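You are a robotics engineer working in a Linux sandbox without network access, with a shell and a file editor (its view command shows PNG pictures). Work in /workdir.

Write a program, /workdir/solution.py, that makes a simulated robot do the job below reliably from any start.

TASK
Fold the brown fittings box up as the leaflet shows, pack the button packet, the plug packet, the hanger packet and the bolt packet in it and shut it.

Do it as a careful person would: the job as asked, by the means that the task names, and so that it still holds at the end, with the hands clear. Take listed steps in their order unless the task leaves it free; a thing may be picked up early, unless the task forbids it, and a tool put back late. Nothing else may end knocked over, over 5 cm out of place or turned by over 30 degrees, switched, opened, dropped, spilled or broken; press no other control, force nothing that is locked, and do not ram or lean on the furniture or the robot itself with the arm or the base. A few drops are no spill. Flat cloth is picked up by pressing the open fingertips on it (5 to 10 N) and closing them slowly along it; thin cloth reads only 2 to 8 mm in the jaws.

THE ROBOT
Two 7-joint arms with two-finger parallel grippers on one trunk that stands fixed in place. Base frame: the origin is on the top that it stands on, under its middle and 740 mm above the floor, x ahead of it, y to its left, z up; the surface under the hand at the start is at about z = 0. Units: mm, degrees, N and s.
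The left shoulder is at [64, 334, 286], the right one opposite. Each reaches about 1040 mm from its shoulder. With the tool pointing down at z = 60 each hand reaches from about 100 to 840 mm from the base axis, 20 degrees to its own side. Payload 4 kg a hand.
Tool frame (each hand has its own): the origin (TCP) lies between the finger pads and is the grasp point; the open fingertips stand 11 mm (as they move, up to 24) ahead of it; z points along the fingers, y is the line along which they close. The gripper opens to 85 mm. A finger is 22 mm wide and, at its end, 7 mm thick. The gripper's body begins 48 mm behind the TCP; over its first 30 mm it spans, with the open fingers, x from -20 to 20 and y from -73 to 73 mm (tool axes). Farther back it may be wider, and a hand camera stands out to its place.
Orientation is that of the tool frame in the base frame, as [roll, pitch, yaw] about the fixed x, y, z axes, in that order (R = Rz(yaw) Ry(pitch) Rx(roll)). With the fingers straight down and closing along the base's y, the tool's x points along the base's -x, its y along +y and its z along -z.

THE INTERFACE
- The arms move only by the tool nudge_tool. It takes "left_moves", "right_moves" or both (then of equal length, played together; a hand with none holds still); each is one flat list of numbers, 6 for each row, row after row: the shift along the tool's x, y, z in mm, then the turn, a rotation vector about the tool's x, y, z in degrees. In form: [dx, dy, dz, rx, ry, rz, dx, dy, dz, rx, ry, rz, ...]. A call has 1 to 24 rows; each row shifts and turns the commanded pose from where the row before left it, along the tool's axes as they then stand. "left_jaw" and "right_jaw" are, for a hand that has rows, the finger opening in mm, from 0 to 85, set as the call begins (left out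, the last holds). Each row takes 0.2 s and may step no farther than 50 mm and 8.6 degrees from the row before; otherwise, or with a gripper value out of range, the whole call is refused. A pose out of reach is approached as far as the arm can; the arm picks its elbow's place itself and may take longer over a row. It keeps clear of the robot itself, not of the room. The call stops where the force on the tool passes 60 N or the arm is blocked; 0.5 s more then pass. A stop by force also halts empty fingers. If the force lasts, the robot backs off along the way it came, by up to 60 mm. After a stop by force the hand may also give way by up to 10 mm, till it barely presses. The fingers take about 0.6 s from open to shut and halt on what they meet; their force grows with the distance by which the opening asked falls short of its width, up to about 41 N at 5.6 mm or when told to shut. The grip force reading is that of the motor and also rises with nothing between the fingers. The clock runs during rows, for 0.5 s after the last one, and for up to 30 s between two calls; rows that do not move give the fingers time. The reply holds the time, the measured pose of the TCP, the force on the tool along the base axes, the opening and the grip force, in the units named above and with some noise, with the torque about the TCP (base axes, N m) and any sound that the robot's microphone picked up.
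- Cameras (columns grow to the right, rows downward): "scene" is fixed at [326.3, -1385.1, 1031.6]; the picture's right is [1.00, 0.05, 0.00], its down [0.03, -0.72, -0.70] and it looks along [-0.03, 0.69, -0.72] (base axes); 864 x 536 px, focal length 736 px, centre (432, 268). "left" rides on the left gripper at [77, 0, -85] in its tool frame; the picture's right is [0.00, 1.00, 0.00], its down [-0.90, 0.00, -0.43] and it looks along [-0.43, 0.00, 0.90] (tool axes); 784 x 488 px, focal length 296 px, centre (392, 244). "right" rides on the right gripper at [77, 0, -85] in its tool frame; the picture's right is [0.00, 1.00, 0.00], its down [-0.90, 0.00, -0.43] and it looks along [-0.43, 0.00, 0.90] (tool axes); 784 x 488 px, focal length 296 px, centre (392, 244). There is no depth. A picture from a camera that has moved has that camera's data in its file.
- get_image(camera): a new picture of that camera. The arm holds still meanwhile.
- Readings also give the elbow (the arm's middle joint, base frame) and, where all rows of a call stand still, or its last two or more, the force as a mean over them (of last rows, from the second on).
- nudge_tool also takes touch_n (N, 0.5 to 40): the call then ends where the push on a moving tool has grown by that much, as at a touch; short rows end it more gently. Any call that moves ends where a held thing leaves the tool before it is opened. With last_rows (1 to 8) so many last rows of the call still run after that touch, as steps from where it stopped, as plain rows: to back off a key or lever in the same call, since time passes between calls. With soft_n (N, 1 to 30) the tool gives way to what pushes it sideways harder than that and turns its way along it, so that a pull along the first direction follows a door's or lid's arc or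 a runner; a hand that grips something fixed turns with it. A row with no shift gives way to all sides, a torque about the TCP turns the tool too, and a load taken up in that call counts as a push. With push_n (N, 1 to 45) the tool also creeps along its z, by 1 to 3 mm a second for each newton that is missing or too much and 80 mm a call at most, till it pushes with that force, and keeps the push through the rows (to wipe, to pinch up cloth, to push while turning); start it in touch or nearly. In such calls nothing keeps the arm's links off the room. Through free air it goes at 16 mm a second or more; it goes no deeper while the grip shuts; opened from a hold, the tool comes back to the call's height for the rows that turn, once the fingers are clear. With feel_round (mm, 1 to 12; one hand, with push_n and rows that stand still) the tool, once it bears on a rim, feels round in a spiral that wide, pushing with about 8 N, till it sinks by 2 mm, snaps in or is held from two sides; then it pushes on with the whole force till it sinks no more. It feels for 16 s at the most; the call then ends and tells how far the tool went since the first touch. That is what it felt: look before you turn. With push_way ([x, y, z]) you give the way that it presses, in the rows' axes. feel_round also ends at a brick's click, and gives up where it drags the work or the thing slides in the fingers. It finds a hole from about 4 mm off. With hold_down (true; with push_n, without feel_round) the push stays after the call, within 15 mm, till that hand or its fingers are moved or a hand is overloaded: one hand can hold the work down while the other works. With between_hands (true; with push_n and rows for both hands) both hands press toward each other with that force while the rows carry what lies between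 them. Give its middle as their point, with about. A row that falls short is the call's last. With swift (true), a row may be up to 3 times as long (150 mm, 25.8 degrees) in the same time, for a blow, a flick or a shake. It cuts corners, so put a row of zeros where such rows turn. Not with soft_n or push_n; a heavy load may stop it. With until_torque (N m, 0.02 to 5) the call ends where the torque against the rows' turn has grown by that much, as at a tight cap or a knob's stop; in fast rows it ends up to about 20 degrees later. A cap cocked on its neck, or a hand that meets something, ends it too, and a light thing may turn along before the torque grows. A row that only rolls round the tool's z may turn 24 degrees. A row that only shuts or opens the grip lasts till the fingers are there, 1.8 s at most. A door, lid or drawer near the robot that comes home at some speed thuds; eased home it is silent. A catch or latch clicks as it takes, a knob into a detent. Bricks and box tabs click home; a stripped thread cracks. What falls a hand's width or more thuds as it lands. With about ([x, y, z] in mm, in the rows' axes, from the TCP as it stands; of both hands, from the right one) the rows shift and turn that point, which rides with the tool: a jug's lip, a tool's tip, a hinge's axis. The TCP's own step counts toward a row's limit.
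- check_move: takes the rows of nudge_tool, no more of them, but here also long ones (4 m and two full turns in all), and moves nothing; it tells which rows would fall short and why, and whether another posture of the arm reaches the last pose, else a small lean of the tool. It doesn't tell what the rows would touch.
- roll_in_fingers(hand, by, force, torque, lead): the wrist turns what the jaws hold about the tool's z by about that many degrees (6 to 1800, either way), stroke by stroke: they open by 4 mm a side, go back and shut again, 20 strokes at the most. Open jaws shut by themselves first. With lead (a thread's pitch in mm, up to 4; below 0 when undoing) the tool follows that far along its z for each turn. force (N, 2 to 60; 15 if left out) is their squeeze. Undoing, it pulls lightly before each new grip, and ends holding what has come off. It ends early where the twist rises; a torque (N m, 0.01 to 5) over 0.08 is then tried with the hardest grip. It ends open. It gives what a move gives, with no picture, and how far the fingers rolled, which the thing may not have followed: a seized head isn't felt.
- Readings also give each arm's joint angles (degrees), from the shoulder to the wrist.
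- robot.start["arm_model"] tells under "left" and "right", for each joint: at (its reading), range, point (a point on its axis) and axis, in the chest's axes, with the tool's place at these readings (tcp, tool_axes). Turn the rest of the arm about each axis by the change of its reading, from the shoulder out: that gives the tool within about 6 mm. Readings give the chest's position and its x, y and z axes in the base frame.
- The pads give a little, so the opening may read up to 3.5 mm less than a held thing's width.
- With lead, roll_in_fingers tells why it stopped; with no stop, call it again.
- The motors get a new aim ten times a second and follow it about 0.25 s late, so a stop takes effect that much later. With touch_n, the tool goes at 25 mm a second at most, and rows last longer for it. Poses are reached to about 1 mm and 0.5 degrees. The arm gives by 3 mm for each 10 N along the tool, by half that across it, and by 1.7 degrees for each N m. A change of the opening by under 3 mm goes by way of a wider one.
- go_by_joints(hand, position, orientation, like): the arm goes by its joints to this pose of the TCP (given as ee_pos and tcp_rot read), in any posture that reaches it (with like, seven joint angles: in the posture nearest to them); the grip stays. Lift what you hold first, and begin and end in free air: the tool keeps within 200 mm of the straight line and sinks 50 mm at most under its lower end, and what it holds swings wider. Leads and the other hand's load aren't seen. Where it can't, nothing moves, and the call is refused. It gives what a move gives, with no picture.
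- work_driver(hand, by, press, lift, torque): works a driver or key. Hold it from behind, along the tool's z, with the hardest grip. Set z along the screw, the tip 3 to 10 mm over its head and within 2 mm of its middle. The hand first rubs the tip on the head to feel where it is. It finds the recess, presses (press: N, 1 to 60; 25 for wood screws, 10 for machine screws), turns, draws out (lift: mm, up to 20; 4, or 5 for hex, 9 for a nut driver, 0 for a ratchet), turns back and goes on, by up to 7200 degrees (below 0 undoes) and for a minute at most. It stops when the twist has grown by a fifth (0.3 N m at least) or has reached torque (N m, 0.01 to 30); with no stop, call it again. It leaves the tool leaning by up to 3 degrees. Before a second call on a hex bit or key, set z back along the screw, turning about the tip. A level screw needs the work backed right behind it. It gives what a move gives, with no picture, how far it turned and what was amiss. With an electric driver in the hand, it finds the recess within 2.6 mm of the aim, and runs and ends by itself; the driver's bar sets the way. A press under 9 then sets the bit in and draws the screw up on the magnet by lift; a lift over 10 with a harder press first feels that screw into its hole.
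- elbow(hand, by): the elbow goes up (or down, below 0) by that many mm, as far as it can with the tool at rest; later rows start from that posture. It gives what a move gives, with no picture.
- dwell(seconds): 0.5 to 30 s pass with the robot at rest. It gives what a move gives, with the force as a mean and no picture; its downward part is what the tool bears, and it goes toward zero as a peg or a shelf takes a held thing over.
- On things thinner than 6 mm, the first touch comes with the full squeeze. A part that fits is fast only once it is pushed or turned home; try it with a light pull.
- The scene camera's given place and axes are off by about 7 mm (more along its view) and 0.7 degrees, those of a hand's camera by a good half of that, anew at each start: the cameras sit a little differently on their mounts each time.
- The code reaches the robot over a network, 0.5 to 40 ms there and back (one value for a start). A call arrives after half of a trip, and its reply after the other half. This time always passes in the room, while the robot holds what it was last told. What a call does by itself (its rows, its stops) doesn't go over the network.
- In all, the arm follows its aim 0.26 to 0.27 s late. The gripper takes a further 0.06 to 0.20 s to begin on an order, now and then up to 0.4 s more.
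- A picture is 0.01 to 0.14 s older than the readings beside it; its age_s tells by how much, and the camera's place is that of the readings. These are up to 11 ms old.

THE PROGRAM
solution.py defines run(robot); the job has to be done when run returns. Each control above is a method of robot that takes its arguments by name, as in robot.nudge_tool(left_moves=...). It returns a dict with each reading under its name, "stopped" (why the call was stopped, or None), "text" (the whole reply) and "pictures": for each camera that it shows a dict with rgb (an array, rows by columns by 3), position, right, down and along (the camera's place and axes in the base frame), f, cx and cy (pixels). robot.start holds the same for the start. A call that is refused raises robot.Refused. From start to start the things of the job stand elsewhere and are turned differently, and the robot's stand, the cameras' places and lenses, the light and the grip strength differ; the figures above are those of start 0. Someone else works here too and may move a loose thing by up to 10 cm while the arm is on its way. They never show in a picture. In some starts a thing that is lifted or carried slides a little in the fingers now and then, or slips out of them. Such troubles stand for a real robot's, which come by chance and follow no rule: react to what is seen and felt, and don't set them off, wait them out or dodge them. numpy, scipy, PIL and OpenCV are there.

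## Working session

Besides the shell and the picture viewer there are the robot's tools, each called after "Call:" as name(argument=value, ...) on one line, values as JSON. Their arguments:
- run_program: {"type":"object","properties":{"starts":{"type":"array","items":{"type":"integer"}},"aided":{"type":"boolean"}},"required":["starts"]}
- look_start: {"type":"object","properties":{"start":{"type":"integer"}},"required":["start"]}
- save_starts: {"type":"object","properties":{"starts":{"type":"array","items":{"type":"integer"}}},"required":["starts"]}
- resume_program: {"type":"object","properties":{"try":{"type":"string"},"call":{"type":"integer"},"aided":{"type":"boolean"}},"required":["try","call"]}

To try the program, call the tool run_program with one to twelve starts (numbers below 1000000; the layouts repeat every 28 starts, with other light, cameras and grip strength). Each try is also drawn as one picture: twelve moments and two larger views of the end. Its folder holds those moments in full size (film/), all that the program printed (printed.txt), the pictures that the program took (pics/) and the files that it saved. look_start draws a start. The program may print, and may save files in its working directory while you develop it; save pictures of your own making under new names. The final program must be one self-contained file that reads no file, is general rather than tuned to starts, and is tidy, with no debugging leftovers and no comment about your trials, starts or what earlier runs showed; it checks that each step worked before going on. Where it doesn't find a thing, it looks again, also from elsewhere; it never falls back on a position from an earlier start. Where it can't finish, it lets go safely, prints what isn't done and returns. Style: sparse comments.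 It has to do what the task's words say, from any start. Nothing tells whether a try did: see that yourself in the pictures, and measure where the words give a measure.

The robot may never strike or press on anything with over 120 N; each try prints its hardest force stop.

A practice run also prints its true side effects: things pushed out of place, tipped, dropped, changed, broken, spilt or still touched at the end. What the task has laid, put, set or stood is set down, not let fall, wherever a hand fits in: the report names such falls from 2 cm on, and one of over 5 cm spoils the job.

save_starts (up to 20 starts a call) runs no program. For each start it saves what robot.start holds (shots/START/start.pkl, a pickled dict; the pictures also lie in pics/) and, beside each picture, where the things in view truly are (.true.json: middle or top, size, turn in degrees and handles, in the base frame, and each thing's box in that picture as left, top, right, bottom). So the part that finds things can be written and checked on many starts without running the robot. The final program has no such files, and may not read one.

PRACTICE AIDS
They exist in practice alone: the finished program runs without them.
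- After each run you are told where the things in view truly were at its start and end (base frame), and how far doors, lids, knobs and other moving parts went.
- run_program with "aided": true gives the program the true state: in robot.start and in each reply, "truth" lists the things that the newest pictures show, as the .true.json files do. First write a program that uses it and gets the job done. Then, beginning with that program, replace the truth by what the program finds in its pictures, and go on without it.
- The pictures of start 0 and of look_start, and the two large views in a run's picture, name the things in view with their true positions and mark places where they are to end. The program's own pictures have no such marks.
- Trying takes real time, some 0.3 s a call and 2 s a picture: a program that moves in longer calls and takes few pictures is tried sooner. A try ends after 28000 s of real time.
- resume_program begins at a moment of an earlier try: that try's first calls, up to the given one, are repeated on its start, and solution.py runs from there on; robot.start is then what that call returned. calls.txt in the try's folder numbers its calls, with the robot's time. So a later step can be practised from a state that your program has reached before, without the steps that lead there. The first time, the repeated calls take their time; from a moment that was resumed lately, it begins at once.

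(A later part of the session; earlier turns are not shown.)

Call:
run_program(starts=[44,30,50,34,43,55,31,32,36,39,45,52])

```text
start 44: the program ran to its end; ended at 1332 s after 686 calls; force stops 0; side effects: none; picture: runs/062_start44/film.png
truly, at the start (base frame, mm): brown fittings box middle [247.0, -395.0, 2.0], turned 58.0 degrees; button packet middle [612.0, -643.0, 10.0], turned 72.0 degrees; brown fittings box inside top [246.0, -394.0, 3.0], turned 58.0 degrees; plug packet middle [532.0, -599.0, 9.0], turned 32.0 degrees; hanger packet middle [567.0, -444.0, 9.0], turned 151.0 degrees; bolt packet middle [383.0, -638.0, 9.0], turned 138.0 degrees; box leaflet middle [439.0, -140.0, 133.0], turned -36.0 degrees; brown fittings box inner wall middle [390.0, -483.0, 2.0], turned to -0.0 degrees (shut 90.0, open 0.0); brown fittings box wall top middle [365.0, -468.0, 2.0], turned to -0.0 degrees (shut 90.0, open 0.0); brown fittings box front wall middle [340.0, -452.0, 2.0], turned to -0.0 degrees (shut 90.0, open 0.0); brown fittings box left front ear middle [280.0, -548.0, 2.0], turned to -0.0 degrees (shut 90.0, open 0.0); brown fittings box right front ear middle [398.0, -355.0, 2.0], turned to -0.0 degrees (shut 90.0, open 0.0); brown fittings box left side middle [188.0, -492.0, 2.0], turned to -0.0 degrees (shut 90.0, open 0.0); brown fittings box right side middle [307.0, -299.0, 2.0], turned to -0.0 degrees (shut 90.0, open 0.0); brown fittings box back wall middle [155.0, -339.0, 2.0], turned to -0.0 degrees (shut 90.0, open 0.0); brown fittings box left back ear middle [97.0, -435.0, 2.0], turned to 0.0 degrees (shut 90.0, open 0.0)
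truly, at the end (base frame, mm): brown fittings box middle [405.0, -408.0, 2.0], turned -172.0 degrees; button packet middle [448.0, -438.0, 13.0], turned 9.0 degrees; brown fittings box inside top [406.0, -410.0, 3.0], turned -172.0 degrees; plug packet middle [372.0, -449.0, 12.0], turned -172.0 degrees; hanger packet middle [440.0, -378.0, 12.0], turned 8.0 degrees; bolt packet middle [361.0, -389.0, 12.0], turned -172.0 degrees; brown fittings box wall top middle [395.0, -330.0, 55.0], turned to 83.4 degrees (shut 90.0, open 0.0); brown fittings box lid middle [406.0, -415.0, 54.0], turned to 92.8 degrees (shut 90.0, open 0.0); brown fittings box front wall middle [394.0, -327.0, 28.0], turned to 89.5 degrees (shut 90.0, open 0.0); brown fittings box inner wall middle [395.0, -334.0, 29.0], turned to 95.8 degrees (shut 90.0, open 0.0); brown fittings box lid flap middle [396.0, -339.0, 31.0], turned to 87.0 degrees (shut 90.0, open 0.0); brown fittings box right front ear middle [338.0, -338.0, 28.0], turned to 89.6 degrees (shut 90.0, open 0.0); brown fittings box right lid wing middle [325.0, -423.0, 33.0], turned to 92.2 degrees (shut 90.0, open 0.0); brown fittings box back wall middle [417.0, -490.0, 28.0], turned to 87.6 degrees (shut 90.0, open 0.0); box leaflet middle [439.0, -140.0, 133.0], turned -36.0 degrees; brown fittings box right back ear middle [359.0, -494.0, 28.0], turned to 89.6 degrees (shut 90.0, open 0.0)
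truly, parts that move: brown fittings box inner wall turns from 90 (shut) to 0 (open) degrees: -0 at the start, -0 to 110 on the way, 95.8 at the end; brown fittings box wall top turns from 90 (shut) to 0 (open) degrees: -0 at the start, -0 to 97.7 on the way, 83.4 at the end; brown fittings box front wall turns from 90 (shut) to 0 (open) degrees: -0 at the start, -0 to 90.6 on the way, 89.5 at the end; brown fittings box left front ear turns from 90 (shut) to 0 (open) degrees: -0 at the start, -0.3 to 132.2 on the way, 89.6 at the end; brown fittings box right front ear turns from 90 (shut) to 0 (open) degrees: -0 at the start, -0.1 to 130.5 on the way, 89.6 at the end; brown fittings box left side turns from 90 (shut) to 0 (open) degrees: -0 at the start, -0 to 134.3 on the way, 89.6 at the end; brown fittings box right side turns from 90 (shut) to 0 (open) degrees: -0 at the start, -0 to 134.1 on the way, 89.4 at the end; brown fittings box back wall turns from 90 (shut) to 0 (open) degrees: -0 at the start, -0.5 to 90.5 on the way, 87.6 at the end
Trying again: stopped (right hand): the held thing left the tool; the commanded pose is now the measured one

start 30: the program ran to its end; ended at 1490 s after 787 calls; force stops 0; side effects: none; picture: runs/062_start30/film.png
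truly, at the start (base frame, mm): brown fittings box middle [236.0, -152.0, 2.0], turned 152.0 degrees; button packet middle [270.0, 302.0, 10.0], turned -57.0 degrees; brown fittings box inside top [235.0, -154.0, 3.0], turned 152.0 degrees; plug packet middle [281.0, 190.0, 9.0], turned 1.0 degrees; hanger packet middle [172.0, 316.0, 9.0], turned -15.0 degrees; bolt packet middle [109.0, 144.0, 9.0], turned 80.0 degrees; brown fittings box left front ear middle [387.0, -111.0, 2.0], turned to -0.0 degrees (shut 90.0, open 0.0); brown fittings box inner wall middle [316.0, -5.0, 2.0], turned to -0.0 degrees (shut 90.0, open 0.0); brown fittings box wall top middle [302.0, -31.0, 2.0], turned to -0.0 degrees (shut 90.0, open 0.0); brown fittings box front wall middle [288.0, -57.0, 2.0], turned to -0.0 degrees (shut 90.0, open 0.0); brown fittings box left side middle [336.0, -206.0, 2.0], turned to -0.0 degrees (shut 90.0, open 0.0); brown fittings box right front ear middle [188.0, -4.0, 2.0], turned to -0.0 degrees (shut 90.0, open 0.0); brown fittings box left back ear middle [284.0, -301.0, 2.0], turned to 0.0 degrees (shut 90.0, open 0.0); brown fittings box right side middle [137.0, -98.0, 2.0], turned to -0.0 degrees (shut 90.0, open 0.0); brown fittings box back wall middle [185.0, -248.0, 2.0], turned to -0.0 degrees (shut 90.0, open 0.0)
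truly, at the end (base frame, mm): brown fittings box middle [278.0, 26.0, 2.0], turned -178.0 degrees; button packet middle [315.0, -7.0, 13.0], turned 2.0 degrees; brown fittings box inside top [278.0, 24.0, 3.0], turned -178.0 degrees; plug packet middle [240.0, -10.0, 12.0], turned 2.0 degrees; hanger packet middle [313.0, 52.0, 12.0], turned -178.0 degrees; bolt packet middle [240.0, 49.0, 12.0], turned 1.0 degrees; brown fittings box lid middle [278.0, 19.0, 54.0], turned to 92.7 degrees (shut 90.0, open 0.0); brown fittings box wall top middle [276.0, 105.0, 55.0], turned to 85.5 degrees (shut 90.0, open 0.0); brown fittings box front wall middle [276.0, 108.0, 28.0], turned to 89.5 degrees (shut 90.0, open 0.0); brown fittings box inner wall middle [276.0, 101.0, 29.0], turned to 93.7 degrees (shut 90.0, open 0.0); brown fittings box lid flap middle [276.0, 96.0, 32.0], turned to 87.1 degrees (shut 90.0, open 0.0); brown fittings box left front ear middle [333.0, 106.0, 28.0], turned to 89.6 degrees (shut 90.0, open 0.0); brown fittings box left lid wing middle [360.0, 25.0, 34.0], turned to 89.8 degrees (shut 90.0, open 0.0); brown fittings box back wall middle [281.0, -57.0, 28.0], turned to 87.6 degrees (shut 90.0, open 0.0); brown fittings box left back ear middle [338.0, -50.0, 28.0], turned to 89.6 degrees (shut 90.0, open 0.0); brown fittings box left side middle [365.0, 29.0, 28.0], turned to 89.3 degrees (shut 90.0, open 0.0)
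truly, parts that move: brown fittings box left front ear turns from 90 (shut) to 0 (open) degrees: -0 at the start, -1.2 to 135.8 on the way, 89.6 at the end; brown fittings box inner wall turns from 90 (shut) to 0 (open) degrees: -0 at the start, -0 to 109.1 on the way, 93.7 at the end; brown fittings box wall top turns from 90 (shut) to 0 (open) degrees: -0 at the start, -0 to 97.7 on the way, 85.5 at the end; brown fittings box front wall turns from 90 (shut) to 0 (open) degrees: -0 at the start, -0 to 90.9 on the way, 89.5 at the end; brown fittings box left side turns from 90 (shut) to 0 (open) degrees: -0 at the start, -0 to 134.9 on the way, 89.3 at the end; brown fittings box right front ear turns from 90 (shut) to 0 (open) degrees: -0 at the start, -1 to 134.5 on the way, 89.6 at the end; brown fittings box left back ear turns from 90 (shut) to 0 (open) degrees: 0 at the start, -1.2 to 142.2 on the way, 89.6 at the end; brown fittings box right side turns from 90 (shut) to 0 (open) degrees: -0 at the start, -0 to 134.8 on the way, 89.1 at the end
Trying again: the button packet isn't between the fingers
Trying again: stopped (right hand): the held thing left the tool; the commanded pose is now the measured one
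Trying again: stopped (right hand): the held thing left the tool; the commanded pose is now the measured one
Trying again: stopped (right hand): the held thing left the tool; the commanded pose is now the measured one
Trying again: stopped (right hand): the held thing left the tool; the commanded pose is now the measured one

start 50: the program ran to its end; ended at 2132 s after 1101 calls; force stops 0; side effects: none; picture: runs/062_start50/film.png
truly, at the start (base frame, mm): brown fittings box middle [59.0, -159.0, 2.0], turned -177.0 degrees; button packet middle [209.0, 189.0, 10.0], turned -116.0 degrees; brown fittings box inside top [59.0, -161.0, 3.0], turned -177.0 degrees; plug packet middle [129.0, 163.0, 9.0], turned -84.0 degrees; hanger packet middle [9.0, 156.0, 9.0], turned -57.0 degrees; bolt packet middle [226.0, 73.0, 9.0], turned 127.0 degrees; brown fittings box left front ear middle [168.0, -47.0, 2.0], turned to -0.0 degrees (shut 90.0, open 0.0); brown fittings box left side middle [172.0, -155.0, 2.0], turned to -0.0 degrees (shut 90.0, open 0.0); brown fittings box left back ear middle [177.0, -262.0, 2.0], turned to 0.0 degrees (shut 90.0, open 0.0); brown fittings box wall top middle [53.0, -21.0, 2.0], turned to -0.0 degrees (shut 90.0, open 0.0); brown fittings box front wall middle [55.0, -51.0, 2.0], turned to -0.0 degrees (shut 90.0, open 0.0); brown fittings box inner wall middle [52.0, 8.0, 2.0], turned to -0.0 degrees (shut 90.0, open 0.0)
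truly, at the end (base frame, mm): brown fittings box middle [241.0, 105.0, 2.0], turned -177.0 degrees; button packet middle [278.0, 71.0, 13.0], turned 3.0 degrees; plug packet middle [206.0, 66.0, 12.0], turned -176.0 degrees; hanger packet middle [273.0, 132.0, 12.0], turned 3.0 degrees; bolt packet middle [198.0, 129.0, 12.0], turned 2.0 degrees; brown fittings box lid middle [241.0, 98.0, 54.0], turned to 92.6 degrees (shut 90.0, open 0.0); brown fittings box wall top middle [237.0, 184.0, 55.0], turned to 83.9 degrees (shut 90.0, open 0.0); brown fittings box front wall middle [237.0, 187.0, 28.0], turned to 89.5 degrees (shut 90.0, open 0.0); brown fittings box inner wall middle [237.0, 180.0, 29.0], turned to 95.2 degrees (shut 90.0, open 0.0); brown fittings box lid flap middle [237.0, 175.0, 32.0], turned to 87.2 degrees (shut 90.0, open 0.0); brown fittings box left front ear middle [294.0, 186.0, 28.0], turned to 89.6 degrees (shut 90.0, open 0.0); brown fittings box left lid wing middle [323.0, 105.0, 34.0], turned to 90.3 degrees (shut 90.0, open 0.0); brown fittings box back wall middle [244.0, 23.0, 28.0], turned to 87.6 degrees (shut 90.0, open 0.0); brown fittings box left side middle [327.0, 109.0, 28.0], turned to 89.3 degrees (shut 90.0, open 0.0); brown fittings box left back ear middle [302.0, 30.0, 28.0], turned to 89.6 degrees (shut 90.0, open 0.0); brown fittings box right side middle [154.0, 101.0, 28.0], turned to 89.3 degrees (shut 90.0, open 0.0)
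truly, parts that move: brown fittings box left front ear turns from 90 (shut) to 0 (open) degrees: -0 at the start, -0 to 134.4 on the way, 89.6 at the end; brown fittings box left side turns from 90 (shut) to 0 (open) degrees: -0 at the start, -0 to 134.1 on the way, 89.3 at the end; brown fittings box left back ear turns from 90 (shut) to 0 (open) degrees: 0 at the start, -0.2 to 142.9 on the way, 89.6 at the end; brown fittings box wall top turns from 90 (shut) to 0 (open) degrees: -0 at the start, -0.1 to 96.5 on the way, 83.9 at the end; brown fittings box front wall turns from 90 (shut) to 0 (open) degrees: -0 at the start, -0 to 90.9 on the way, 89.5 at the end; brown fittings box inner wall turns from 90 (shut) to 0 (open) degrees: -0 at the start, -0 to 111.3 on the way, 95.2 at the end; brown fittings box right side turns from 90 (shut) to 0 (open) degrees: -0 at the start, -0 to 134.7 on the way, 89.3 at the end; brown fittings box back wall turns from 90 (shut) to 0 (open) degrees: -0 at the start, -0.4 to 90.5 on the way, 87.6 at the end
Trying again: the tabs didn't click home
Trying again: the tabs didn't click home
Trying again: the box isn't where it was
Trying again: the box isn't where it was
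Trying again: stopped (right hand): the held thing left the tool; the commanded pose is now the measured one

start 34: the program ran to its end; ended at 1326 s after 667 calls; force stops 0; side effects: none; picture: runs/062_start34/film.png
truly, at the start (base frame, mm): brown fittings box middle [241.0, -414.0, 2.0], turned 30.0 degrees; button packet middle [479.0, -565.0, 10.0], turned -176.0 degrees; brown fittings box inside top [240.0, -412.0, 3.0], turned 30.0 degrees; plug packet middle [566.0, -431.0, 9.0], turned -162.0 degrees; hanger packet middle [441.0, -640.0, 9.0], turned 129.0 degrees; bolt packet middle [576.0, -637.0, 9.0], turned 71.0 degrees; box leaflet middle [492.0, -94.0, 133.0], turned -58.0 degrees; brown fittings box right front ear middle [392.0, -450.0, 2.0], turned to -0.0 degrees (shut 90.0, open 0.0); brown fittings box inner wall middle [324.0, -559.0, 2.0], turned to -0.0 degrees (shut 90.0, open 0.0); brown fittings box wall top middle [310.0, -534.0, 2.0], turned to -0.0 degrees (shut 90.0, open 0.0); brown fittings box front wall middle [295.0, -508.0, 2.0], turned to -0.0 degrees (shut 90.0, open 0.0); brown fittings box right side middle [339.0, -357.0, 2.0], turned to -0.0 degrees (shut 90.0, open 0.0); brown fittings box left front ear middle [197.0, -564.0, 2.0], turned to -0.0 degrees (shut 90.0, open 0.0); brown fittings box right back ear middle [285.0, -264.0, 2.0], turned to 0.0 degrees (shut 90.0, open 0.0); brown fittings box left side middle [143.0, -471.0, 2.0], turned to -0.0 degrees (shut 90.0, open 0.0); brown fittings box back wall middle [186.0, -320.0, 2.0], turned to -0.0 degrees (shut 90.0, open 0.0)
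truly, at the end (base frame, mm): brown fittings box middle [399.0, -413.0, 2.0], turned 180.0 degrees; button packet middle [438.0, -452.0, 13.0], turned -178.0 degrees; plug packet middle [363.0, -449.0, 12.0], turned 1.0 degrees; hanger packet middle [437.0, -389.0, 12.0], turned 0.0 degrees; bolt packet middle [359.0, -390.0, 12.0], turned 0.0 degrees; brown fittings box lid middle [399.0, -420.0, 53.0], turned to 93.6 degrees (shut 90.0, open 0.0); brown fittings box wall top middle [399.0, -334.0, 55.0], turned to 82.2 degrees (shut 90.0, open 0.0); brown fittings box front wall middle [399.0, -331.0, 28.0], turned to 89.5 degrees (shut 90.0, open 0.0); brown fittings box inner wall middle [399.0, -338.0, 29.0], turned to 96.9 degrees (shut 90.0, open 0.0); brown fittings box lid flap middle [399.0, -343.0, 29.0], turned to 86.2 degrees (shut 90.0, open 0.0); brown fittings box right front ear middle [342.0, -334.0, 28.0], turned to 89.6 degrees (shut 90.0, open 0.0); brown fittings box back wall middle [399.0, -495.0, 28.0], turned to 87.7 degrees (shut 90.0, open 0.0); brown fittings box right lid wing middle [317.0, -417.0, 32.0], turned to 90.2 degrees (shut 90.0, open 0.0); brown fittings box right back ear middle [341.0, -491.0, 28.0], turned to 89.7 degrees (shut 90.0, open 0.0); brown fittings box right side middle [312.0, -413.0, 28.0], turned to 89.5 degrees (shut 90.0, open 0.0); brown fittings box left side middle [486.0, -413.0, 28.0], turned to 89.5 degrees (shut 90.0, open 0.0)
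truly, parts that move: brown fittings box right front ear turns from 90 (shut) to 0 (open) degrees: -0 at the start, -0.2 to 131.7 on the way, 89.6 at the end; brown fittings box inner wall turns from 90 (shut) to 0 (open) degrees: -0 at the start, -0 to 110.9 on the way, 96.9 at the end; brown fittings box wall top turns from 90 (shut) to 0 (open) degrees: -0 at the start, -0 to 97.3 on the way, 82.2 at the end; brown fittings box front wall turns from 90 (shut) to 0 (open) degrees: -0 at the start, -0 to 90.7 on the way, 89.5 at the end; brown fittings box right side turns from 90 (shut) to 0 (open) degrees: -0 at the start, -0 to 132.6 on the way, 89.5 at the end; brown fittings box left front ear turns from 90 (shut) to 0 (open) degrees: -0 at the start, -0.5 to 134.4 on the way, 89.6 at the end; brown fittings box right back ear turns from 90 (shut) to 0 (open) degrees: 0 at the start, -0.2 to 140.9 on the way, 89.7 at the end; brown fittings box left side turns from 90 (shut) to 0 (open) degrees: -0 at the start, -0 to 134.4 on the way, 89.5 at the end

start 43: the program ran to its end; ended at 1463 s after 754 calls; force stops 0; side effects: none; picture: runs/062_start43/film.png
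truly, at the start (base frame, mm): brown fittings box middle [81.0, 162.0, 2.0], turned 4.0 degrees; button packet middle [130.0, -134.0, 10.0], turned -22.0 degrees; brown fittings box inside top [81.0, 163.0, 3.0], turned 4.0 degrees; plug packet middle [142.0, -226.0, 9.0], turned -152.0 degrees; hanger packet middle [244.0, -11.0, 9.0], turned -105.0 degrees; bolt packet middle [7.0, -166.0, 9.0], turned -39.0 degrees; box leaflet middle [478.0, 220.0, 133.0], turned -80.0 degrees; brown fittings box right front ear middle [202.0, 63.0, 2.0], turned to -0.0 degrees (shut 90.0, open 0.0); brown fittings box right side middle [194.0, 170.0, 2.0], turned to -0.0 degrees (shut 90.0, open 0.0); brown fittings box inner wall middle [94.0, -5.0, 2.0], turned to -0.0 degrees (shut 90.0, open 0.0); brown fittings box wall top middle [91.0, 24.0, 2.0], turned to -0.0 degrees (shut 90.0, open 0.0); brown fittings box front wall middle [89.0, 54.0, 2.0], turned to -0.0 degrees (shut 90.0, open 0.0)
truly, at the end (base frame, mm): brown fittings box middle [274.0, -66.0, 2.0], turned -165.0 degrees; button packet middle [317.0, -96.0, 13.0], turned 14.0 degrees; brown fittings box inside top [275.0, -68.0, 3.0], turned -165.0 degrees; plug packet middle [245.0, -110.0, 12.0], turned 15.0 degrees; hanger packet middle [301.0, -35.0, 12.0], turned 15.0 degrees; bolt packet middle [229.0, -53.0, 12.0], turned 15.0 degrees; brown fittings box lid middle [276.0, -73.0, 55.0], turned to 92.3 degrees (shut 90.0, open 0.0); brown fittings box wall top middle [254.0, 9.0, 55.0], turned to 86.0 degrees (shut 90.0, open 0.0); brown fittings box front wall middle [253.0, 13.0, 28.0], turned to 89.5 degrees (shut 90.0, open 0.0); brown fittings box lid flap middle [256.0, 1.0, 33.0], turned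 to 87.4 degrees (shut 90.0, open 0.0); brown fittings box inner wall middle [255.0, 6.0, 29.0], turned to 93.2 degrees (shut 90.0, open 0.0); brown fittings box left front ear middle [309.0, 24.0, 28.0], turned to 89.6 degrees (shut 90.0, open 0.0); brown fittings box left lid wing middle [354.0, -49.0, 34.0], turned to 90.5 degrees (shut 90.0, open 0.0); brown fittings box back wall middle [296.0, -146.0, 28.0], turned to 87.6 degrees (shut 90.0, open 0.0); brown fittings box right lid wing middle [197.0, -92.0, 34.0], turned to 90.5 degrees (shut 90.0, open 0.0); brown fittings box left back ear middle [351.0, -127.0, 28.0], turned to 89.6 degrees (shut 90.0, open 0.0)
truly, parts that move: brown fittings box right front ear turns from 90 (shut) to 0 (open) degrees: -0 at the start, -1 to 132.8 on the way, 89.6 at the end; brown fittings box right side turns from 90 (shut) to 0 (open) degrees: -0 at the start, -0 to 134.7 on the way, 89 at the end; brown fittings box inner wall turns from 90 (shut) to 0 (open) degrees: -0 at the start, -0 to 108.1 on the way, 93.2 at the end; brown fittings box wall top turns from 90 (shut) to 0 (open) degrees: -0 at the start, -0 to 98 on the way, 86 at the end; brown fittings box front wall turns from 90 (shut) to 0 (open) degrees: -0 at the start, -0 to 90.7 on the way, 89.5 at the end; brown fittings box left front ear turns from 90 (shut) to 0 (open) degrees: -0 at the start, -0.2 to 132.6 on the way, 89.6 at the end; brown fittings box left side turns from 90 (shut) to 0 (open) degrees: -0 at the start, -0 to 134.2 on the way, 89.3 at the end; brown fittings box back wall turns from 90 (shut) to 0 (open) degrees: -0 at the start, -0.2 to 90.5 on the way, 87.6 at the end
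Trying again: stopped (left hand): the held thing left the tool; the commanded pose is now the measured one
Trying again: stopped in row 6 (left hand): the held thing left the tool; the commanded pose is now the measured one
Trying again: the hanger packet isn't between the fingers

start 55: the program ran to its end; ended at 1142 s after 608 calls; force stops 0; side effects: none; picture: runs/062_start55/film.png
truly, at the start (base frame, mm): brown fittings box middle [234.0, 205.0, 2.0], turned -170.0 degrees; button packet middle [348.0, 463.0, 10.0], turned 152.0 degrees; brown fittings box inside top [235.0, 203.0, 3.0], turned -170.0 degrees; plug packet middle [191.0, 644.0, 9.0], turned -29.0 degrees; hanger packet middle [385.0, 687.0, 9.0], turned -126.0 degrees; bolt packet middle [236.0, 515.0, 9.0], turned -16.0 degrees; brown fittings box left lid wing middle [372.0, 11.0, 2.0], turned to 0.0 degrees (shut 90.0, open 0.0); brown fittings box left back ear middle [364.0, 118.0, 2.0], turned to 0.0 degrees (shut 90.0, open 0.0); brown fittings box lid middle [270.0, -3.0, 2.0], turned to 0.0 degrees (shut 90.0, open 0.0); brown fittings box back wall middle [253.0, 98.0, 2.0], turned to -0.0 degrees (shut 90.0, open 0.0); brown fittings box left side middle [346.0, 224.0, 2.0], turned to -0.0 degrees (shut 90.0, open 0.0); brown fittings box lid flap middle [287.0, -100.0, 2.0], turned to 0.0 degrees (shut 90.0, open 0.0); brown fittings box right lid wing middle [170.0, -24.0, 2.0], turned to 0.0 degrees (shut 90.0, open 0.0); brown fittings box right back ear middle [141.0, 80.0, 2.0], turned to 0.0 degrees (shut 90.0, open 0.0); brown fittings box left front ear middle [328.0, 330.0, 2.0], turned to -0.0 degrees (shut 90.0, open 0.0); brown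 fittings box right side middle [123.0, 186.0, 2.0], turned to -0.0 degrees (shut 90.0, open 0.0)
truly, at the end (base frame, mm): brown fittings box middle [253.0, -277.0, 2.0], turned -10.0 degrees; brown fittings box lid middle [254.0, -270.0, 53.0], turned to 93.1 degrees (shut 90.0, open 0.0); brown fittings box wall top middle [238.0, -354.0, 55.0], turned to 82.6 degrees (shut 90.0, open 0.0); brown fittings box front wall middle [238.0, -358.0, 28.0], turned to 89.5 degrees (shut 90.0, open 0.0); brown fittings box inner wall middle [239.0, -351.0, 29.0], turned to 96.6 degrees (shut 90.0, open 0.0); brown fittings box lid flap middle [240.0, -346.0, 30.0], turned to 86.7 degrees (shut 90.0, open 0.0); brown fittings box right front ear middle [295.0, -365.0, 28.0], turned to 89.6 degrees (shut 90.0, open 0.0); brown fittings box right lid wing middle [334.0, -288.0, 33.0], turned to 90.3 degrees (shut 90.0, open 0.0); brown fittings box back wall middle [268.0, -196.0, 28.0], turned to 87.7 degrees (shut 90.0, open 0.0); brown fittings box right side middle [338.0, -293.0, 28.0], turned to 89.4 degrees (shut 90.0, open 0.0); brown fittings box right back ear middle [323.0, -211.0, 28.0], turned to 89.6 degrees (shut 90.0, open 0.0); brown fittings box left side middle [167.0, -261.0, 28.0], turned to 89.4 degrees (shut 90.0, open 0.0)
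truly, parts that move: brown fittings box left lid wing turns from 90 (shut) to 0 (open) degrees: 0 at the start, 0 to 156.8 on the way, 91.6 at the end; brown fittings box left back ear turns from 90 (shut) to 0 (open) degrees: 0 at the start, -1.4 to 139.2 on the way, 89.6 at the end; brown fittings box lid turns from 90 (shut) to 0 (open) degrees: 0 at the start, -4.1 to 93.1 on the way, 93.1 at the end; brown fittings box back wall turns from 90 (shut) to 0 (open) degrees: -0 at the start, -0.5 to 90.5 on the way, 87.7 at the end; brown fittings box left side turns from 90 (shut) to 0 (open) degrees: -0 at the start, -0 to 135 on the way, 89.4 at the end; brown fittings box lid flap turns from 90 (shut) to 0 (open) degrees: 0 at the start, -0.1 to 114.5 on the way, 86.7 at the end; brown fittings box right lid wing turns from 90 (shut) to 0 (open) degrees: 0 at the start, 0 to 157.2 on the way, 90.3 at the end; brown fittings box right back ear turns from 90 (shut) to 0 (open) degrees: 0 at the start, -0.5 to 137.7 on the way, 89.6 at the end
Trying again: stopped in row 6 (left hand): the held thing left the tool; the commanded pose is now the measured one
Trying again: stopped (left hand): the held thing left the tool; the commanded pose is now the measured one

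start 31: the program ran to its end; ended at 1851 s after 1048 calls; force stops 1, the hardest at 66 N; side effects: none; picture: runs/062_start31/film.png
truly, at the start (base frame, mm): brown fittings box middle [154.0, -134.0, 2.0], turned -175.0 degrees; button packet middle [244.0, 314.0, 10.0], turned -127.0 degrees; brown fittings box inside top [154.0, -136.0, 3.0], turned -175.0 degrees; plug packet middle [23.0, 110.0, 9.0], turned 16.0 degrees; hanger packet middle [185.0, 173.0, 9.0], turned -147.0 degrees; bolt packet middle [80.0, 187.0, 9.0], turned -4.0 degrees; brown fittings box left front ear middle [258.0, -17.0, 2.0], turned to -0.0 degrees (shut 90.0, open 0.0); brown fittings box left side middle [267.0, -125.0, 2.0], turned to -0.0 degrees (shut 90.0, open 0.0); brown fittings box left back ear middle [276.0, -232.0, 2.0], turned to 0.0 degrees (shut 90.0, open 0.0); brown fittings box front wall middle [145.0, -26.0, 2.0], turned to -0.0 degrees (shut 90.0, open 0.0); brown fittings box wall top middle [143.0, 4.0, 2.0], turned to -0.0 degrees (shut 90.0, open 0.0); brown fittings box inner wall middle [140.0, 33.0, 2.0], turned to -0.0 degrees (shut 90.0, open 0.0); brown fittings box back wall middle [163.0, -242.0, 2.0], turned to -0.0 degrees (shut 90.0, open 0.0); brown fittings box left lid wing middle [274.0, -339.0, 2.0], turned to 0.0 degrees (shut 90.0, open 0.0); brown fittings box right front ear middle [33.0, -36.0, 2.0], turned to -0.0 degrees (shut 90.0, open 0.0)
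truly, at the end (base frame, mm): brown fittings box middle [273.0, -153.0, 2.0], turned 165.0 degrees; button packet middle [297.0, -192.0, 13.0], turned -14.0 degrees; brown fittings box inside top [272.0, -154.0, 3.0], turned 165.0 degrees; plug packet middle [224.0, -172.0, 12.0], turned -13.0 degrees; hanger packet middle [311.0, -138.0, 12.0], turned -16.0 degrees; bolt packet middle [239.0, -119.0, 12.0], turned 164.0 degrees; brown fittings box wall top middle [293.0, -77.0, 55.0], turned to 84.8 degrees (shut 90.0, open 0.0); brown fittings box front wall middle [294.0, -74.0, 28.0], turned to 89.5 degrees (shut 90.0, open 0.0); brown fittings box inner wall middle [292.0, -81.0, 29.0], turned to 94.4 degrees (shut 90.0, open 0.0); brown fittings box left front ear middle [349.0, -92.0, 29.0], turned to 89.6 degrees (shut 90.0, open 0.0); brown fittings box left side middle [357.0, -175.0, 28.0], turned to 89.1 degrees (shut 90.0, open 0.0); brown fittings box left back ear middle [307.0, -248.0, 28.0], turned to 80.3 degrees (shut 90.0, open 0.0); brown fittings box right side middle [189.0, -130.0, 28.0], turned to 89.3 degrees (shut 90.0, open 0.0); brown fittings box right back ear middle [196.0, -217.0, 28.0], turned to 81.9 degrees (shut 90.0, open 0.0); brown fittings box lid flap middle [224.0, -335.0, 162.0], turned to 72.6 degrees (shut 90.0, open 0.0); brown fittings box left lid wing middle [311.0, -321.0, 91.0], turned to 92.4 degrees (shut 90.0, open 0.0)
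truly, parts that move: brown fittings box left front ear turns from 90 (shut) to 0 (open) degrees: -0 at the start, -1.2 to 132.1 on the way, 89.6 at the end; brown fittings box left side turns from 90 (shut) to 0 (open) degrees: -0 at the start, -0 to 134.9 on the way, 89.1 at the end; brown fittings box left back ear turns from 90 (shut) to 0 (open) degrees: 0 at the start, -1.2 to 138.4 on the way, 80.3 at the end; brown fittings box front wall turns from 90 (shut) to 0 (open) degrees: -0 at the start, -0 to 91.3 on the way, 89.5 at the end; brown fittings box wall top turns from 90 (shut) to 0 (open) degrees: -0 at the start, -0.1 to 97 on the way, 84.8 at the end; brown fittings box inner wall turns from 90 (shut) to 0 (open) degrees: -0 at the start, -0 to 108.6 on the way, 94.4 at the end; brown fittings box back wall turns from 90 (shut) to 0 (open) degrees: -0 at the start, -0.3 to 19 on the way, 9.5 at the end; brown fittings box left lid wing turns from 90 (shut) to 0 (open) degrees: 0 at the start, 0 to 160.3 on the way, 92.4 at the end
Trying again: the panel didn't stay folded
Trying again: the panel didn't stay folded
Trying again: stopped in row 4 (right hand): the force on the tool passed its limit at 66 N (the readings are from after the stop); the commanded pose is now the measured one
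Trying again: the panel didn't stay folded
Trying again: the panel didn't stay folded
Trying again: the panel didn't stay folded
Trying again: the panel didn't stay folded
Trying again: the panel didn't stay folded

start 32: the program ran to its end; ended at 1323 s after 677 calls; force stops 0; side effects: none; picture: runs/062_start32/film.png
truly, at the start (base frame, mm): brown fittings box middle [182.0, -139.0, 2.0], turned -150.0 degrees; button packet middle [53.0, 126.0, 10.0], turned -151.0 degrees; brown fittings box inside top [183.0, -140.0, 3.0], turned -150.0 degrees; plug packet middle [149.0, 244.0, 9.0], turned 112.0 degrees; hanger packet middle [291.0, 228.0, 9.0], turned -129.0 degrees; bolt packet middle [192.0, 109.0, 9.0], turned 97.0 degrees; brown fittings box left back ear middle [334.0, -174.0, 2.0], turned to 0.0 degrees (shut 90.0, open 0.0); brown fittings box left side middle [280.0, -81.0, 2.0], turned to -0.0 degrees (shut 90.0, open 0.0); brown fittings box left lid wing middle [380.0, -272.0, 2.0], turned to 0.0 degrees (shut 90.0, open 0.0); brown fittings box left front ear middle [225.0, 11.0, 2.0], turned to -0.0 degrees (shut 90.0, open 0.0); brown fittings box back wall middle [237.0, -232.0, 2.0], turned to -0.0 degrees (shut 90.0, open 0.0); brown fittings box lid middle [290.0, -321.0, 2.0], turned to -0.0 degrees (shut 90.0, open 0.0); brown fittings box front wall middle [128.0, -45.0, 2.0], turned to -0.0 degrees (shut 90.0, open 0.0); brown fittings box wall top middle [112.0, -20.0, 2.0], turned to -0.0 degrees (shut 90.0, open 0.0); brown fittings box inner wall middle [97.0, 6.0, 2.0], turned to -0.0 degrees (shut 90.0, open 0.0)
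truly, at the end (base frame, mm): brown fittings box middle [242.0, 144.0, 2.0], turned -180.0 degrees; button packet middle [277.0, 110.0, 13.0], turned 1.0 degrees; plug packet middle [200.0, 108.0, 12.0], turned 1.0 degrees; hanger packet middle [277.0, 171.0, 12.0], turned 0.0 degrees; bolt packet middle [200.0, 170.0, 12.0], turned 0.0 degrees; brown fittings box lid middle [242.0, 137.0, 54.0], turned to 92.9 degrees (shut 90.0, open 0.0); brown fittings box wall top middle [241.0, 223.0, 55.0], turned to 88.6 degrees (shut 90.0, open 0.0); brown fittings box front wall middle [241.0, 226.0, 28.0], turned to 89.5 degrees (shut 90.0, open 0.0); brown fittings box inner wall middle [241.0, 219.0, 29.0], turned to 90.7 degrees (shut 90.0, open 0.0); brown fittings box lid flap middle [241.0, 214.0, 31.0], turned to 86.8 degrees (shut 90.0, open 0.0); brown fittings box left front ear middle [299.0, 223.0, 28.0], turned to 89.6 degrees (shut 90.0, open 0.0); brown fittings box left lid wing middle [323.0, 140.0, 33.0], turned to 90.7 degrees (shut 90.0, open 0.0); brown fittings box back wall middle [242.0, 61.0, 28.0], turned to 87.7 degrees (shut 90.0, open 0.0); brown fittings box left side middle [328.0, 144.0, 28.0], turned to 89.4 degrees (shut 90.0, open 0.0); brown fittings box left back ear middle [299.0, 66.0, 28.0], turned to 89.5 degrees (shut 90.0, open 0.0); brown fittings box right side middle [155.0, 144.0, 28.0], turned to 89.4 degrees (shut 90.0, open 0.0)
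truly, parts that move: brown fittings box left back ear turns from 90 (shut) to 0 (open) degrees: 0 at the start, -1.4 to 140.5 on the way, 89.5 at the end; brown fittings box left side turns from 90 (shut) to 0 (open) degrees: -0 at the start, -0 to 135 on the way, 89.4 at the end; brown fittings box left lid wing turns from 90 (shut) to 0 (open) degrees: 0 at the start, 0 to 156.5 on the way, 90.7 at the end; brown fittings box left front ear turns from 90 (shut) to 0 (open) degrees: -0 at the start, -1.4 to 130 on the way, 89.6 at the end; brown fittings box back wall turns from 90 (shut) to 0 (open) degrees: -0 at the start, -0.6 to 90.5 on the way, 87.7 at the end; brown fittings box lid turns from 90 (shut) to 0 (open) degrees: -0 at the start, -4.9 to 92.9 on the way, 92.9 at the end; brown fittings box front wall turns from 90 (shut) to 0 (open) degrees: -0 at the start, -0 to 90.7 on the way, 89.5 at the end; brown fittings box wall top turns from 90 (shut) to 0 (open) degrees: -0 at the start, -0.1 to 98.1 on the way, 88.6 at the end

start 36: the program ran to its end; ended at 1226 s after 633 calls; force stops 0; side effects: none; picture: runs/062_start36/film.png
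truly, at the start (base frame, mm): brown fittings box middle [227.0, -448.0, 2.0], turned 38.0 degrees; button packet middle [595.0, -680.0, 10.0], turned 43.0 degrees; brown fittings box inside top [226.0, -447.0, 3.0], turned 38.0 degrees; plug packet middle [449.0, -488.0, 9.0], turned -113.0 degrees; hanger packet middle [531.0, -553.0, 9.0], turned -124.0 degrees; bolt packet middle [419.0, -649.0, 9.0], turned 162.0 degrees; box leaflet middle [392.0, -58.0, 133.0], turned -32.0 degrees; brown fittings box right front ear middle [382.0, -463.0, 2.0], turned to -0.0 degrees (shut 90.0, open 0.0); brown fittings box inner wall middle [330.0, -580.0, 2.0], turned to -0.0 degrees (shut 90.0, open 0.0); brown fittings box wall top middle [312.0, -557.0, 2.0], turned to -0.0 degrees (shut 90.0, open 0.0); brown fittings box front wall middle [294.0, -533.0, 2.0], turned to -0.0 degrees (shut 90.0, open 0.0); brown fittings box right side middle [316.0, -378.0, 2.0], turned to -0.0 degrees (shut 90.0, open 0.0); brown fittings box left front ear middle [204.0, -602.0, 2.0], turned to -0.0 degrees (shut 90.0, open 0.0)
truly, at the end (base frame, mm): brown fittings box middle [406.0, -334.0, 2.0], turned 178.0 degrees; button packet middle [443.0, -377.0, 13.0], turned -1.0 degrees; brown fittings box inside top [406.0, -336.0, 3.0], turned 178.0 degrees; plug packet middle [367.0, -370.0, 12.0], turned 179.0 degrees; hanger packet middle [444.0, -312.0, 12.0], turned 178.0 degrees; bolt packet middle [368.0, -310.0, 12.0], turned -2.0 degrees; brown fittings box lid middle [406.0, -341.0, 54.0], turned to 92.5 degrees (shut 90.0, open 0.0); brown fittings box wall top middle [409.0, -256.0, 55.0], turned to 84.3 degrees (shut 90.0, open 0.0); brown fittings box front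 wall middle [409.0, -253.0, 28.0], turned to 89.5 degrees (shut 90.0, open 0.0); brown fittings box lid flap middle [409.0, -264.0, 32.0], turned to 87.2 degrees (shut 90.0, open 0.0); brown fittings box inner wall middle [409.0, -260.0, 29.0], turned to 94.9 degrees (shut 90.0, open 0.0); brown fittings box right front ear middle [351.0, -254.0, 28.0], turned to 89.6 degrees (shut 90.0, open 0.0); brown fittings box back wall middle [404.0, -417.0, 28.0], turned to 87.6 degrees (shut 90.0, open 0.0); box leaflet middle [392.0, -58.0, 133.0], turned -32.0 degrees; brown fittings box right lid wing middle [324.0, -335.0, 34.0], turned to 89.8 degrees (shut 90.0, open 0.0); brown fittings box left lid wing middle [488.0, -341.0, 34.0], turned to 91.0 degrees (shut 90.0, open 0.0)
truly, parts that move: brown fittings box right front ear turns from 90 (shut) to 0 (open) degrees: -0 at the start, -0.1 to 130.2 on the way, 89.6 at the end; brown fittings box inner wall turns from 90 (shut) to 0 (open) degrees: -0 at the start, -0 to 110.5 on the way, 94.9 at the end; brown fittings box wall top turns from 90 (shut) to 0 (open) degrees: -0 at the start, -0.1 to 97.6 on the way, 84.3 at the end; brown fittings box front wall turns from 90 (shut) to 0 (open) degrees: -0 at the start, -0.1 to 90.6 on the way, 89.5 at the end; brown fittings box right side turns from 90 (shut) to 0 (open) degrees: -0 at the start, -0 to 133.9 on the way, 89.3 at the end; brown fittings box left front ear turns from 90 (shut) to 0 (open) degrees: -0 at the start, -0.3 to 133.9 on the way, 89.6 at the end; brown fittings box right back ear turns from 90 (shut) to 0 (open) degrees: 0 at the start, -0.1 to 139.4 on the way, 89.5 at the end; brown fittings box left side turns from 90 (shut) to 0 (open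) degrees: -0 at the start, -0 to 134.3 on the way, 89.3 at the end

start 39: the program ran to its end; ended at 1492 s after 773 calls; force stops 0; side effects: none; picture: runs/062_start39/film.png
truly, at the start (base frame, mm): brown fittings box middle [304.0, -366.0, 2.0], turned 30.0 degrees; button packet middle [448.0, -570.0, 10.0], turned 35.0 degrees; brown fittings box inside top [303.0, -365.0, 3.0], turned 30.0 degrees; plug packet middle [539.0, -445.0, 9.0], turned -71.0 degrees; hanger packet middle [609.0, -669.0, 9.0], turned -121.0 degrees; bolt packet middle [489.0, -632.0, 9.0], turned -109.0 degrees; box leaflet middle [421.0, -62.0, 133.0], turned -53.0 degrees; brown fittings box right lid wing middle [284.0, -129.0, 2.0], turned to 0.0 degrees (shut 90.0, open 0.0); brown fittings box inner wall middle [388.0, -511.0, 2.0], turned to -0.0 degrees (shut 90.0, open 0.0); brown fittings box wall top middle [373.0, -486.0, 2.0], turned to -0.0 degrees (shut 90.0, open 0.0); brown fittings box front wall middle [358.0, -460.0, 2.0], turned to -0.0 degrees (shut 90.0, open 0.0); brown fittings box right back ear middle [347.0, -217.0, 2.0], turned to 0.0 degrees (shut 90.0, open 0.0); brown fittings box left front ear middle [260.0, -516.0, 2.0], turned to -0.0 degrees (shut 90.0, open 0.0); brown fittings box lid flap middle [148.0, -99.0, 2.0], turned to 0.0 degrees (shut 90.0, open 0.0); brown fittings box right front ear middle [455.0, -402.0, 2.0], turned to -0.0 degrees (shut 90.0, open 0.0); brown fittings box lid middle [197.0, -184.0, 2.0], turned to 0.0 degrees (shut 90.0, open 0.0)
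truly, at the end (base frame, mm): brown fittings box middle [401.0, -376.0, 2.0], turned 171.0 degrees; button packet middle [431.0, -416.0, 13.0], turned -8.0 degrees; brown fittings box inside top [401.0, -377.0, 3.0], turned 171.0 degrees; plug packet middle [357.0, -402.0, 12.0], turned 171.0 degrees; hanger packet middle [439.0, -356.0, 12.0], turned 171.0 degrees; bolt packet middle [366.0, -344.0, 12.0], turned 171.0 degrees; brown fittings box lid middle [400.0, -383.0, 53.0], turned to 93.4 degrees (shut 90.0, open 0.0); brown fittings box wall top middle [414.0, -298.0, 55.0], turned to 86.2 degrees (shut 90.0, open 0.0); brown fittings box front wall middle [414.0, -295.0, 28.0], turned to 89.5 degrees (shut 90.0, open 0.0); brown fittings box inner wall middle [413.0, -302.0, 29.0], turned to 93.0 degrees (shut 90.0, open 0.0); brown fittings box lid flap middle [413.0, -307.0, 30.0], turned to 86.4 degrees (shut 90.0, open 0.0); brown fittings box right front ear middle [357.0, -289.0, 28.0], turned to 89.6 degrees (shut 90.0, open 0.0); brown fittings box back wall middle [388.0, -457.0, 28.0], turned to 87.7 degrees (shut 90.0, open 0.0); brown fittings box right lid wing middle [320.0, -366.0, 33.0], turned to 89.9 degrees (shut 90.0, open 0.0); brown fittings box left lid wing middle [481.0, -393.0, 33.0], turned to 90.4 degrees (shut 90.0, open 0.0); brown fittings box right back ear middle [332.0, -444.0, 28.0], turned to 89.6 degrees (shut 90.0, open 0.0)
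truly, parts that move: brown fittings box right lid wing turns from 90 (shut) to 0 (open) degrees: 0 at the start, 0 to 154.5 on the way, 89.9 at the end; brown fittings box inner wall turns from 90 (shut) to 0 (open) degrees: -0 at the start, -0 to 112.2 on the way, 93 at the end; brown fittings box wall top turns from 90 (shut) to 0 (open) degrees: -0 at the start, -0.1 to 98.3 on the way, 86.2 at the end; brown fittings box front wall turns from 90 (shut) to 0 (open) degrees: -0 at the start, -0 to 90.7 on the way, 89.5 at the end; brown fittings box right back ear turns from 90 (shut) to 0 (open) degrees: 0 at the start, -0.2 to 140.3 on the way, 89.6 at the end; brown fittings box left front ear turns from 90 (shut) to 0 (open) degrees: -0 at the start, -2.1 to 133.7 on the way, 89.6 at the end; brown fittings box lid flap turns from 90 (shut) to 0 (open) degrees: 0 at the start, -0.1 to 113.7 on the way, 86.4 at the end; brown fittings box right front ear turns from 90 (shut) to 0 (open) degrees: -0 at the start, -0.2 to 131.4 on the way, 89.6 at the end
Trying again: the card's edge slipped off the finger
Trying again: the card's edge slipped off the finger
Trying again: the tabs didn't click home

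start 45: the program ran to its end; ended at 1437 s after 692 calls; force stops 0; side effects: none; picture: runs/062_start45/film.png
truly, at the start (base frame, mm): brown fittings box middle [213.0, -182.0, 2.0], turned -166.0 degrees; button packet middle [155.0, 195.0, 10.0], turned 154.0 degrees; brown fittings box inside top [214.0, -184.0, 3.0], turned -166.0 degrees; plug packet middle [189.0, 93.0, 9.0], turned 41.0 degrees; hanger packet middle [79.0, 155.0, 9.0], turned 87.0 degrees; bolt packet middle [295.0, 135.0, 9.0], turned 140.0 degrees; brown fittings box left back ear middle [349.0, -259.0, 2.0], turned to 0.0 degrees (shut 90.0, open 0.0); brown fittings box left side middle [323.0, -155.0, 2.0], turned to -0.0 degrees (shut 90.0, open 0.0); brown fittings box left lid wing middle [365.0, -366.0, 2.0], turned to 0.0 degrees (shut 90.0, open 0.0); brown fittings box left front ear middle [297.0, -50.0, 2.0], turned to -0.0 degrees (shut 90.0, open 0.0); brown fittings box back wall middle [239.0, -287.0, 2.0], turned to -0.0 degrees (shut 90.0, open 0.0); brown fittings box lid middle [264.0, -387.0, 2.0], turned to 0.0 degrees (shut 90.0, open 0.0); brown fittings box front wall middle [187.0, -77.0, 2.0], turned to -0.0 degrees (shut 90.0, open 0.0); brown fittings box wall top middle [180.0, -48.0, 2.0], turned to -0.0 degrees (shut 90.0, open 0.0); brown fittings box inner wall middle [173.0, -19.0, 2.0], turned to -0.0 degrees (shut 90.0, open 0.0); brown fittings box lid flap middle [288.0, -482.0, 2.0], turned to 0.0 degrees (shut 90.0, open 0.0)
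truly, at the end (base frame, mm): brown fittings box middle [275.0, 73.0, 2.0], turned 175.0 degrees; button packet middle [309.0, 37.0, 13.0], turned 176.0 degrees; plug packet middle [233.0, 42.0, 12.0], turned -5.0 degrees; brown fittings box lid middle [274.0, 66.0, 54.0], turned to 93.0 degrees (shut 90.0, open 0.0); brown fittings box wall top middle [281.0, 151.0, 55.0], turned to 83.4 degrees (shut 90.0, open 0.0); brown fittings box front wall middle [281.0, 155.0, 28.0], turned to 89.5 degrees (shut 90.0, open 0.0); brown fittings box inner wall middle [281.0, 148.0, 29.0], turned to 95.7 degrees (shut 90.0, open 0.0); brown fittings box lid flap middle [280.0, 143.0, 31.0], turned to 86.8 degrees (shut 90.0, open 0.0); brown fittings box left front ear middle [338.0, 147.0, 28.0], turned to 89.6 degrees (shut 90.0, open 0.0); brown fittings box left lid wing middle [356.0, 62.0, 33.0], turned to 90.4 degrees (shut 90.0, open 0.0); brown fittings box left side middle [361.0, 66.0, 28.0], turned to 89.4 degrees (shut 90.0, open 0.0); brown fittings box back wall middle [268.0, -9.0, 28.0], turned to 87.7 degrees (shut 90.0, open 0.0); brown fittings box left back ear middle [326.0, -10.0, 28.0], turned to 89.6 degrees (shut 90.0, open 0.0); brown fittings box right side middle [188.0, 80.0, 28.0], turned to 89.4 degrees (shut 90.0, open 0.0); brown fittings box right back ear middle [211.0, 0.0, 28.0], turned to 89.6 degrees (shut 90.0, open 0.0)
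truly, parts that move: brown fittings box left back ear turns from 90 (shut) to 0 (open) degrees: 0 at the start, -0.4 to 142.9 on the way, 89.6 at the end; brown fittings box left side turns from 90 (shut) to 0 (open) degrees: -0 at the start, -0 to 134.4 on the way, 89.4 at the end; brown fittings box left lid wing turns from 90 (shut) to 0 (open) degrees: 0 at the start, 0 to 158.9 on the way, 90.4 at the end; brown fittings box left front ear turns from 90 (shut) to 0 (open) degrees: -0 at the start, -0.4 to 130.3 on the way, 89.6 at the end; brown fittings box back wall turns from 90 (shut) to 0 (open) degrees: -0 at the start, -0.5 to 90.5 on the way, 87.7 at the end; brown fittings box lid turns from 90 (shut) to 0 (open) degrees: 0 at the start, -7.4 to 93 on the way, 93 at the end; brown fittings box front wall turns from 90 (shut) to 0 (open) degrees: -0 at the start, -0 to 90.9 on the way, 89.5 at the end; brown fittings box wall top turns from 90 (shut) to 0 (open) degrees: -0 at the start, -0.1 to 97.8 on the way, 83.4 at the end

start 52: the program ran to its end; ended at 1471 s after 707 calls; force stops 0; side effects: none; picture: runs/062_start52/film.png
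truly, at the start (base frame, mm): brown fittings box middle [69.0, 176.0, 2.0], turned 1.0 degrees; button packet middle [214.0, -253.0, 10.0], turned 64.0 degrees; brown fittings box inside top [69.0, 178.0, 3.0], turned 1.0 degrees; plug packet middle [248.0, -18.0, 9.0], turned -79.0 degrees; hanger packet middle [81.0, -183.0, 9.0], turned 139.0 degrees; bolt packet middle [92.0, -77.0, 9.0], turned -150.0 degrees; box leaflet middle [410.0, 151.0, 133.0], turned -87.0 degrees; brown fittings box right side middle [182.0, 177.0, 2.0], turned to -0.0 degrees (shut 90.0, open 0.0); brown fittings box right front ear middle [183.0, 70.0, 2.0], turned to -0.0 degrees (shut 90.0, open 0.0); brown fittings box right back ear middle [181.0, 285.0, 2.0], turned to 0.0 degrees (shut 90.0, open 0.0)
truly, at the end (base frame, mm): brown fittings box middle [220.0, -131.0, 2.0], turned -141.0 degrees; button packet middle [271.0, -138.0, 13.0], turned -141.0 degrees; brown fittings box inside top [221.0, -132.0, 3.0], turned -141.0 degrees; plug packet middle [212.0, -183.0, 12.0], turned -141.0 degrees; hanger packet middle [233.0, -90.0, 12.0], turned -141.0 degrees; bolt packet middle [173.0, -137.0, 12.0], turned -141.0 degrees; brown fittings box lid middle [224.0, -136.0, 55.0], turned to 91.1 degrees (shut 90.0, open 0.0); brown fittings box wall top middle [170.0, -70.0, 55.0], turned to 84.7 degrees (shut 90.0, open 0.0); brown fittings box lid flap middle [175.0, -76.0, 34.0], turned to 88.7 degrees (shut 90.0, open 0.0); brown fittings box front wall middle [168.0, -67.0, 28.0], turned to 89.5 degrees (shut 90.0, open 0.0); brown fittings box inner wall middle [173.0, -73.0, 29.0], turned to 94.5 degrees (shut 90.0, open 0.0); brown fittings box right front ear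 middle [126.0, -106.0, 28.0], turned to 89.6 degrees (shut 90.0, open 0.0); brown fittings box back wall middle [272.0, -195.0, 28.0], turned to 88.3 degrees (shut 90.0, open 0.0); brown fittings box right lid wing middle [159.0, -184.0, 35.0], turned to 93.2 degrees (shut 90.0, open 0.0); brown fittings box left lid wing middle [285.0, -81.0, 35.0], turned to 89.9 degrees (shut 90.0, open 0.0); brown fittings box right back ear middle [225.0, -228.0, 28.0], turned to 89.5 degrees (shut 90.0, open 0.0)
truly, parts that move: brown fittings box right side turns from 90 (shut) to 0 (open) degrees: -0 at the start, -0 to 134.5 on the way, 89.2 at the end; brown fittings box right front ear turns from 90 (shut) to 0 (open) degrees: -0 at the start, -0.6 to 132.3 on the way, 89.6 at the end; brown fittings box right back ear turns from 90 (shut) to 0 (open) degrees: 0 at the start, -0.5 to 142.5 on the way, 89.5 at the end; brown fittings box inner wall turns from 90 (shut) to 0 (open) degrees: -0 at the start, -0 to 109.5 on the way, 94.5 at the end; brown fittings box wall top turns from 90 (shut) to 0 (open) degrees: -0 at the start, -0.1 to 97.9 on the way, 84.7 at the end; brown fittings box front wall turns from 90 (shut) to 0 (open) degrees: -0 at the start, -0 to 90.9 on the way, 89.5 at the end; brown fittings box left front ear turns from 90 (shut) to 0 (open) degrees: -0 at the start, -0 to 129.6 on the way, 89.6 at the end; brown fittings box left side turns from 90 (shut) to 0 (open) degrees: -0 at the start, -0 to 133.7 on the way, 89.2 at the end
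Trying again: something was in the left hand's way
```

```bash
cd /workdir; cp solution.py dev/final_062.py; ls runs/062_start31; ls runs/062_start31/pics | wc -l; head -5 runs/062_start31/calls.txt | cut -c1-200; ls runs/062_start55/pics | grep png | tail -12;  ls runs/062_start45/pics | grep png | tail -12
```

```text
calls.txt
film
film.png
pics
printed.txt
solution.py
464
1 1.4 s nudge_tool
2 3.0 s nudge_tool
3 9.1 s go_by_joints
4 23.1 s go_by_joints
5 23.1 s get_image
579_left.png
586_left.png
587_scene.png
594_left.png
595_scene.png
603_right.png
604_scene.png
616_left.png
617_right.png
618_scene.png
639_left.png
640_scene.png
666_right.png
672_right.png
673_scene.png
681_left.png
682_scene.png
685_left.png
686_scene.png
697_right.png
698_left.png
699_scene.png
725_right.png
726_scene.png
```

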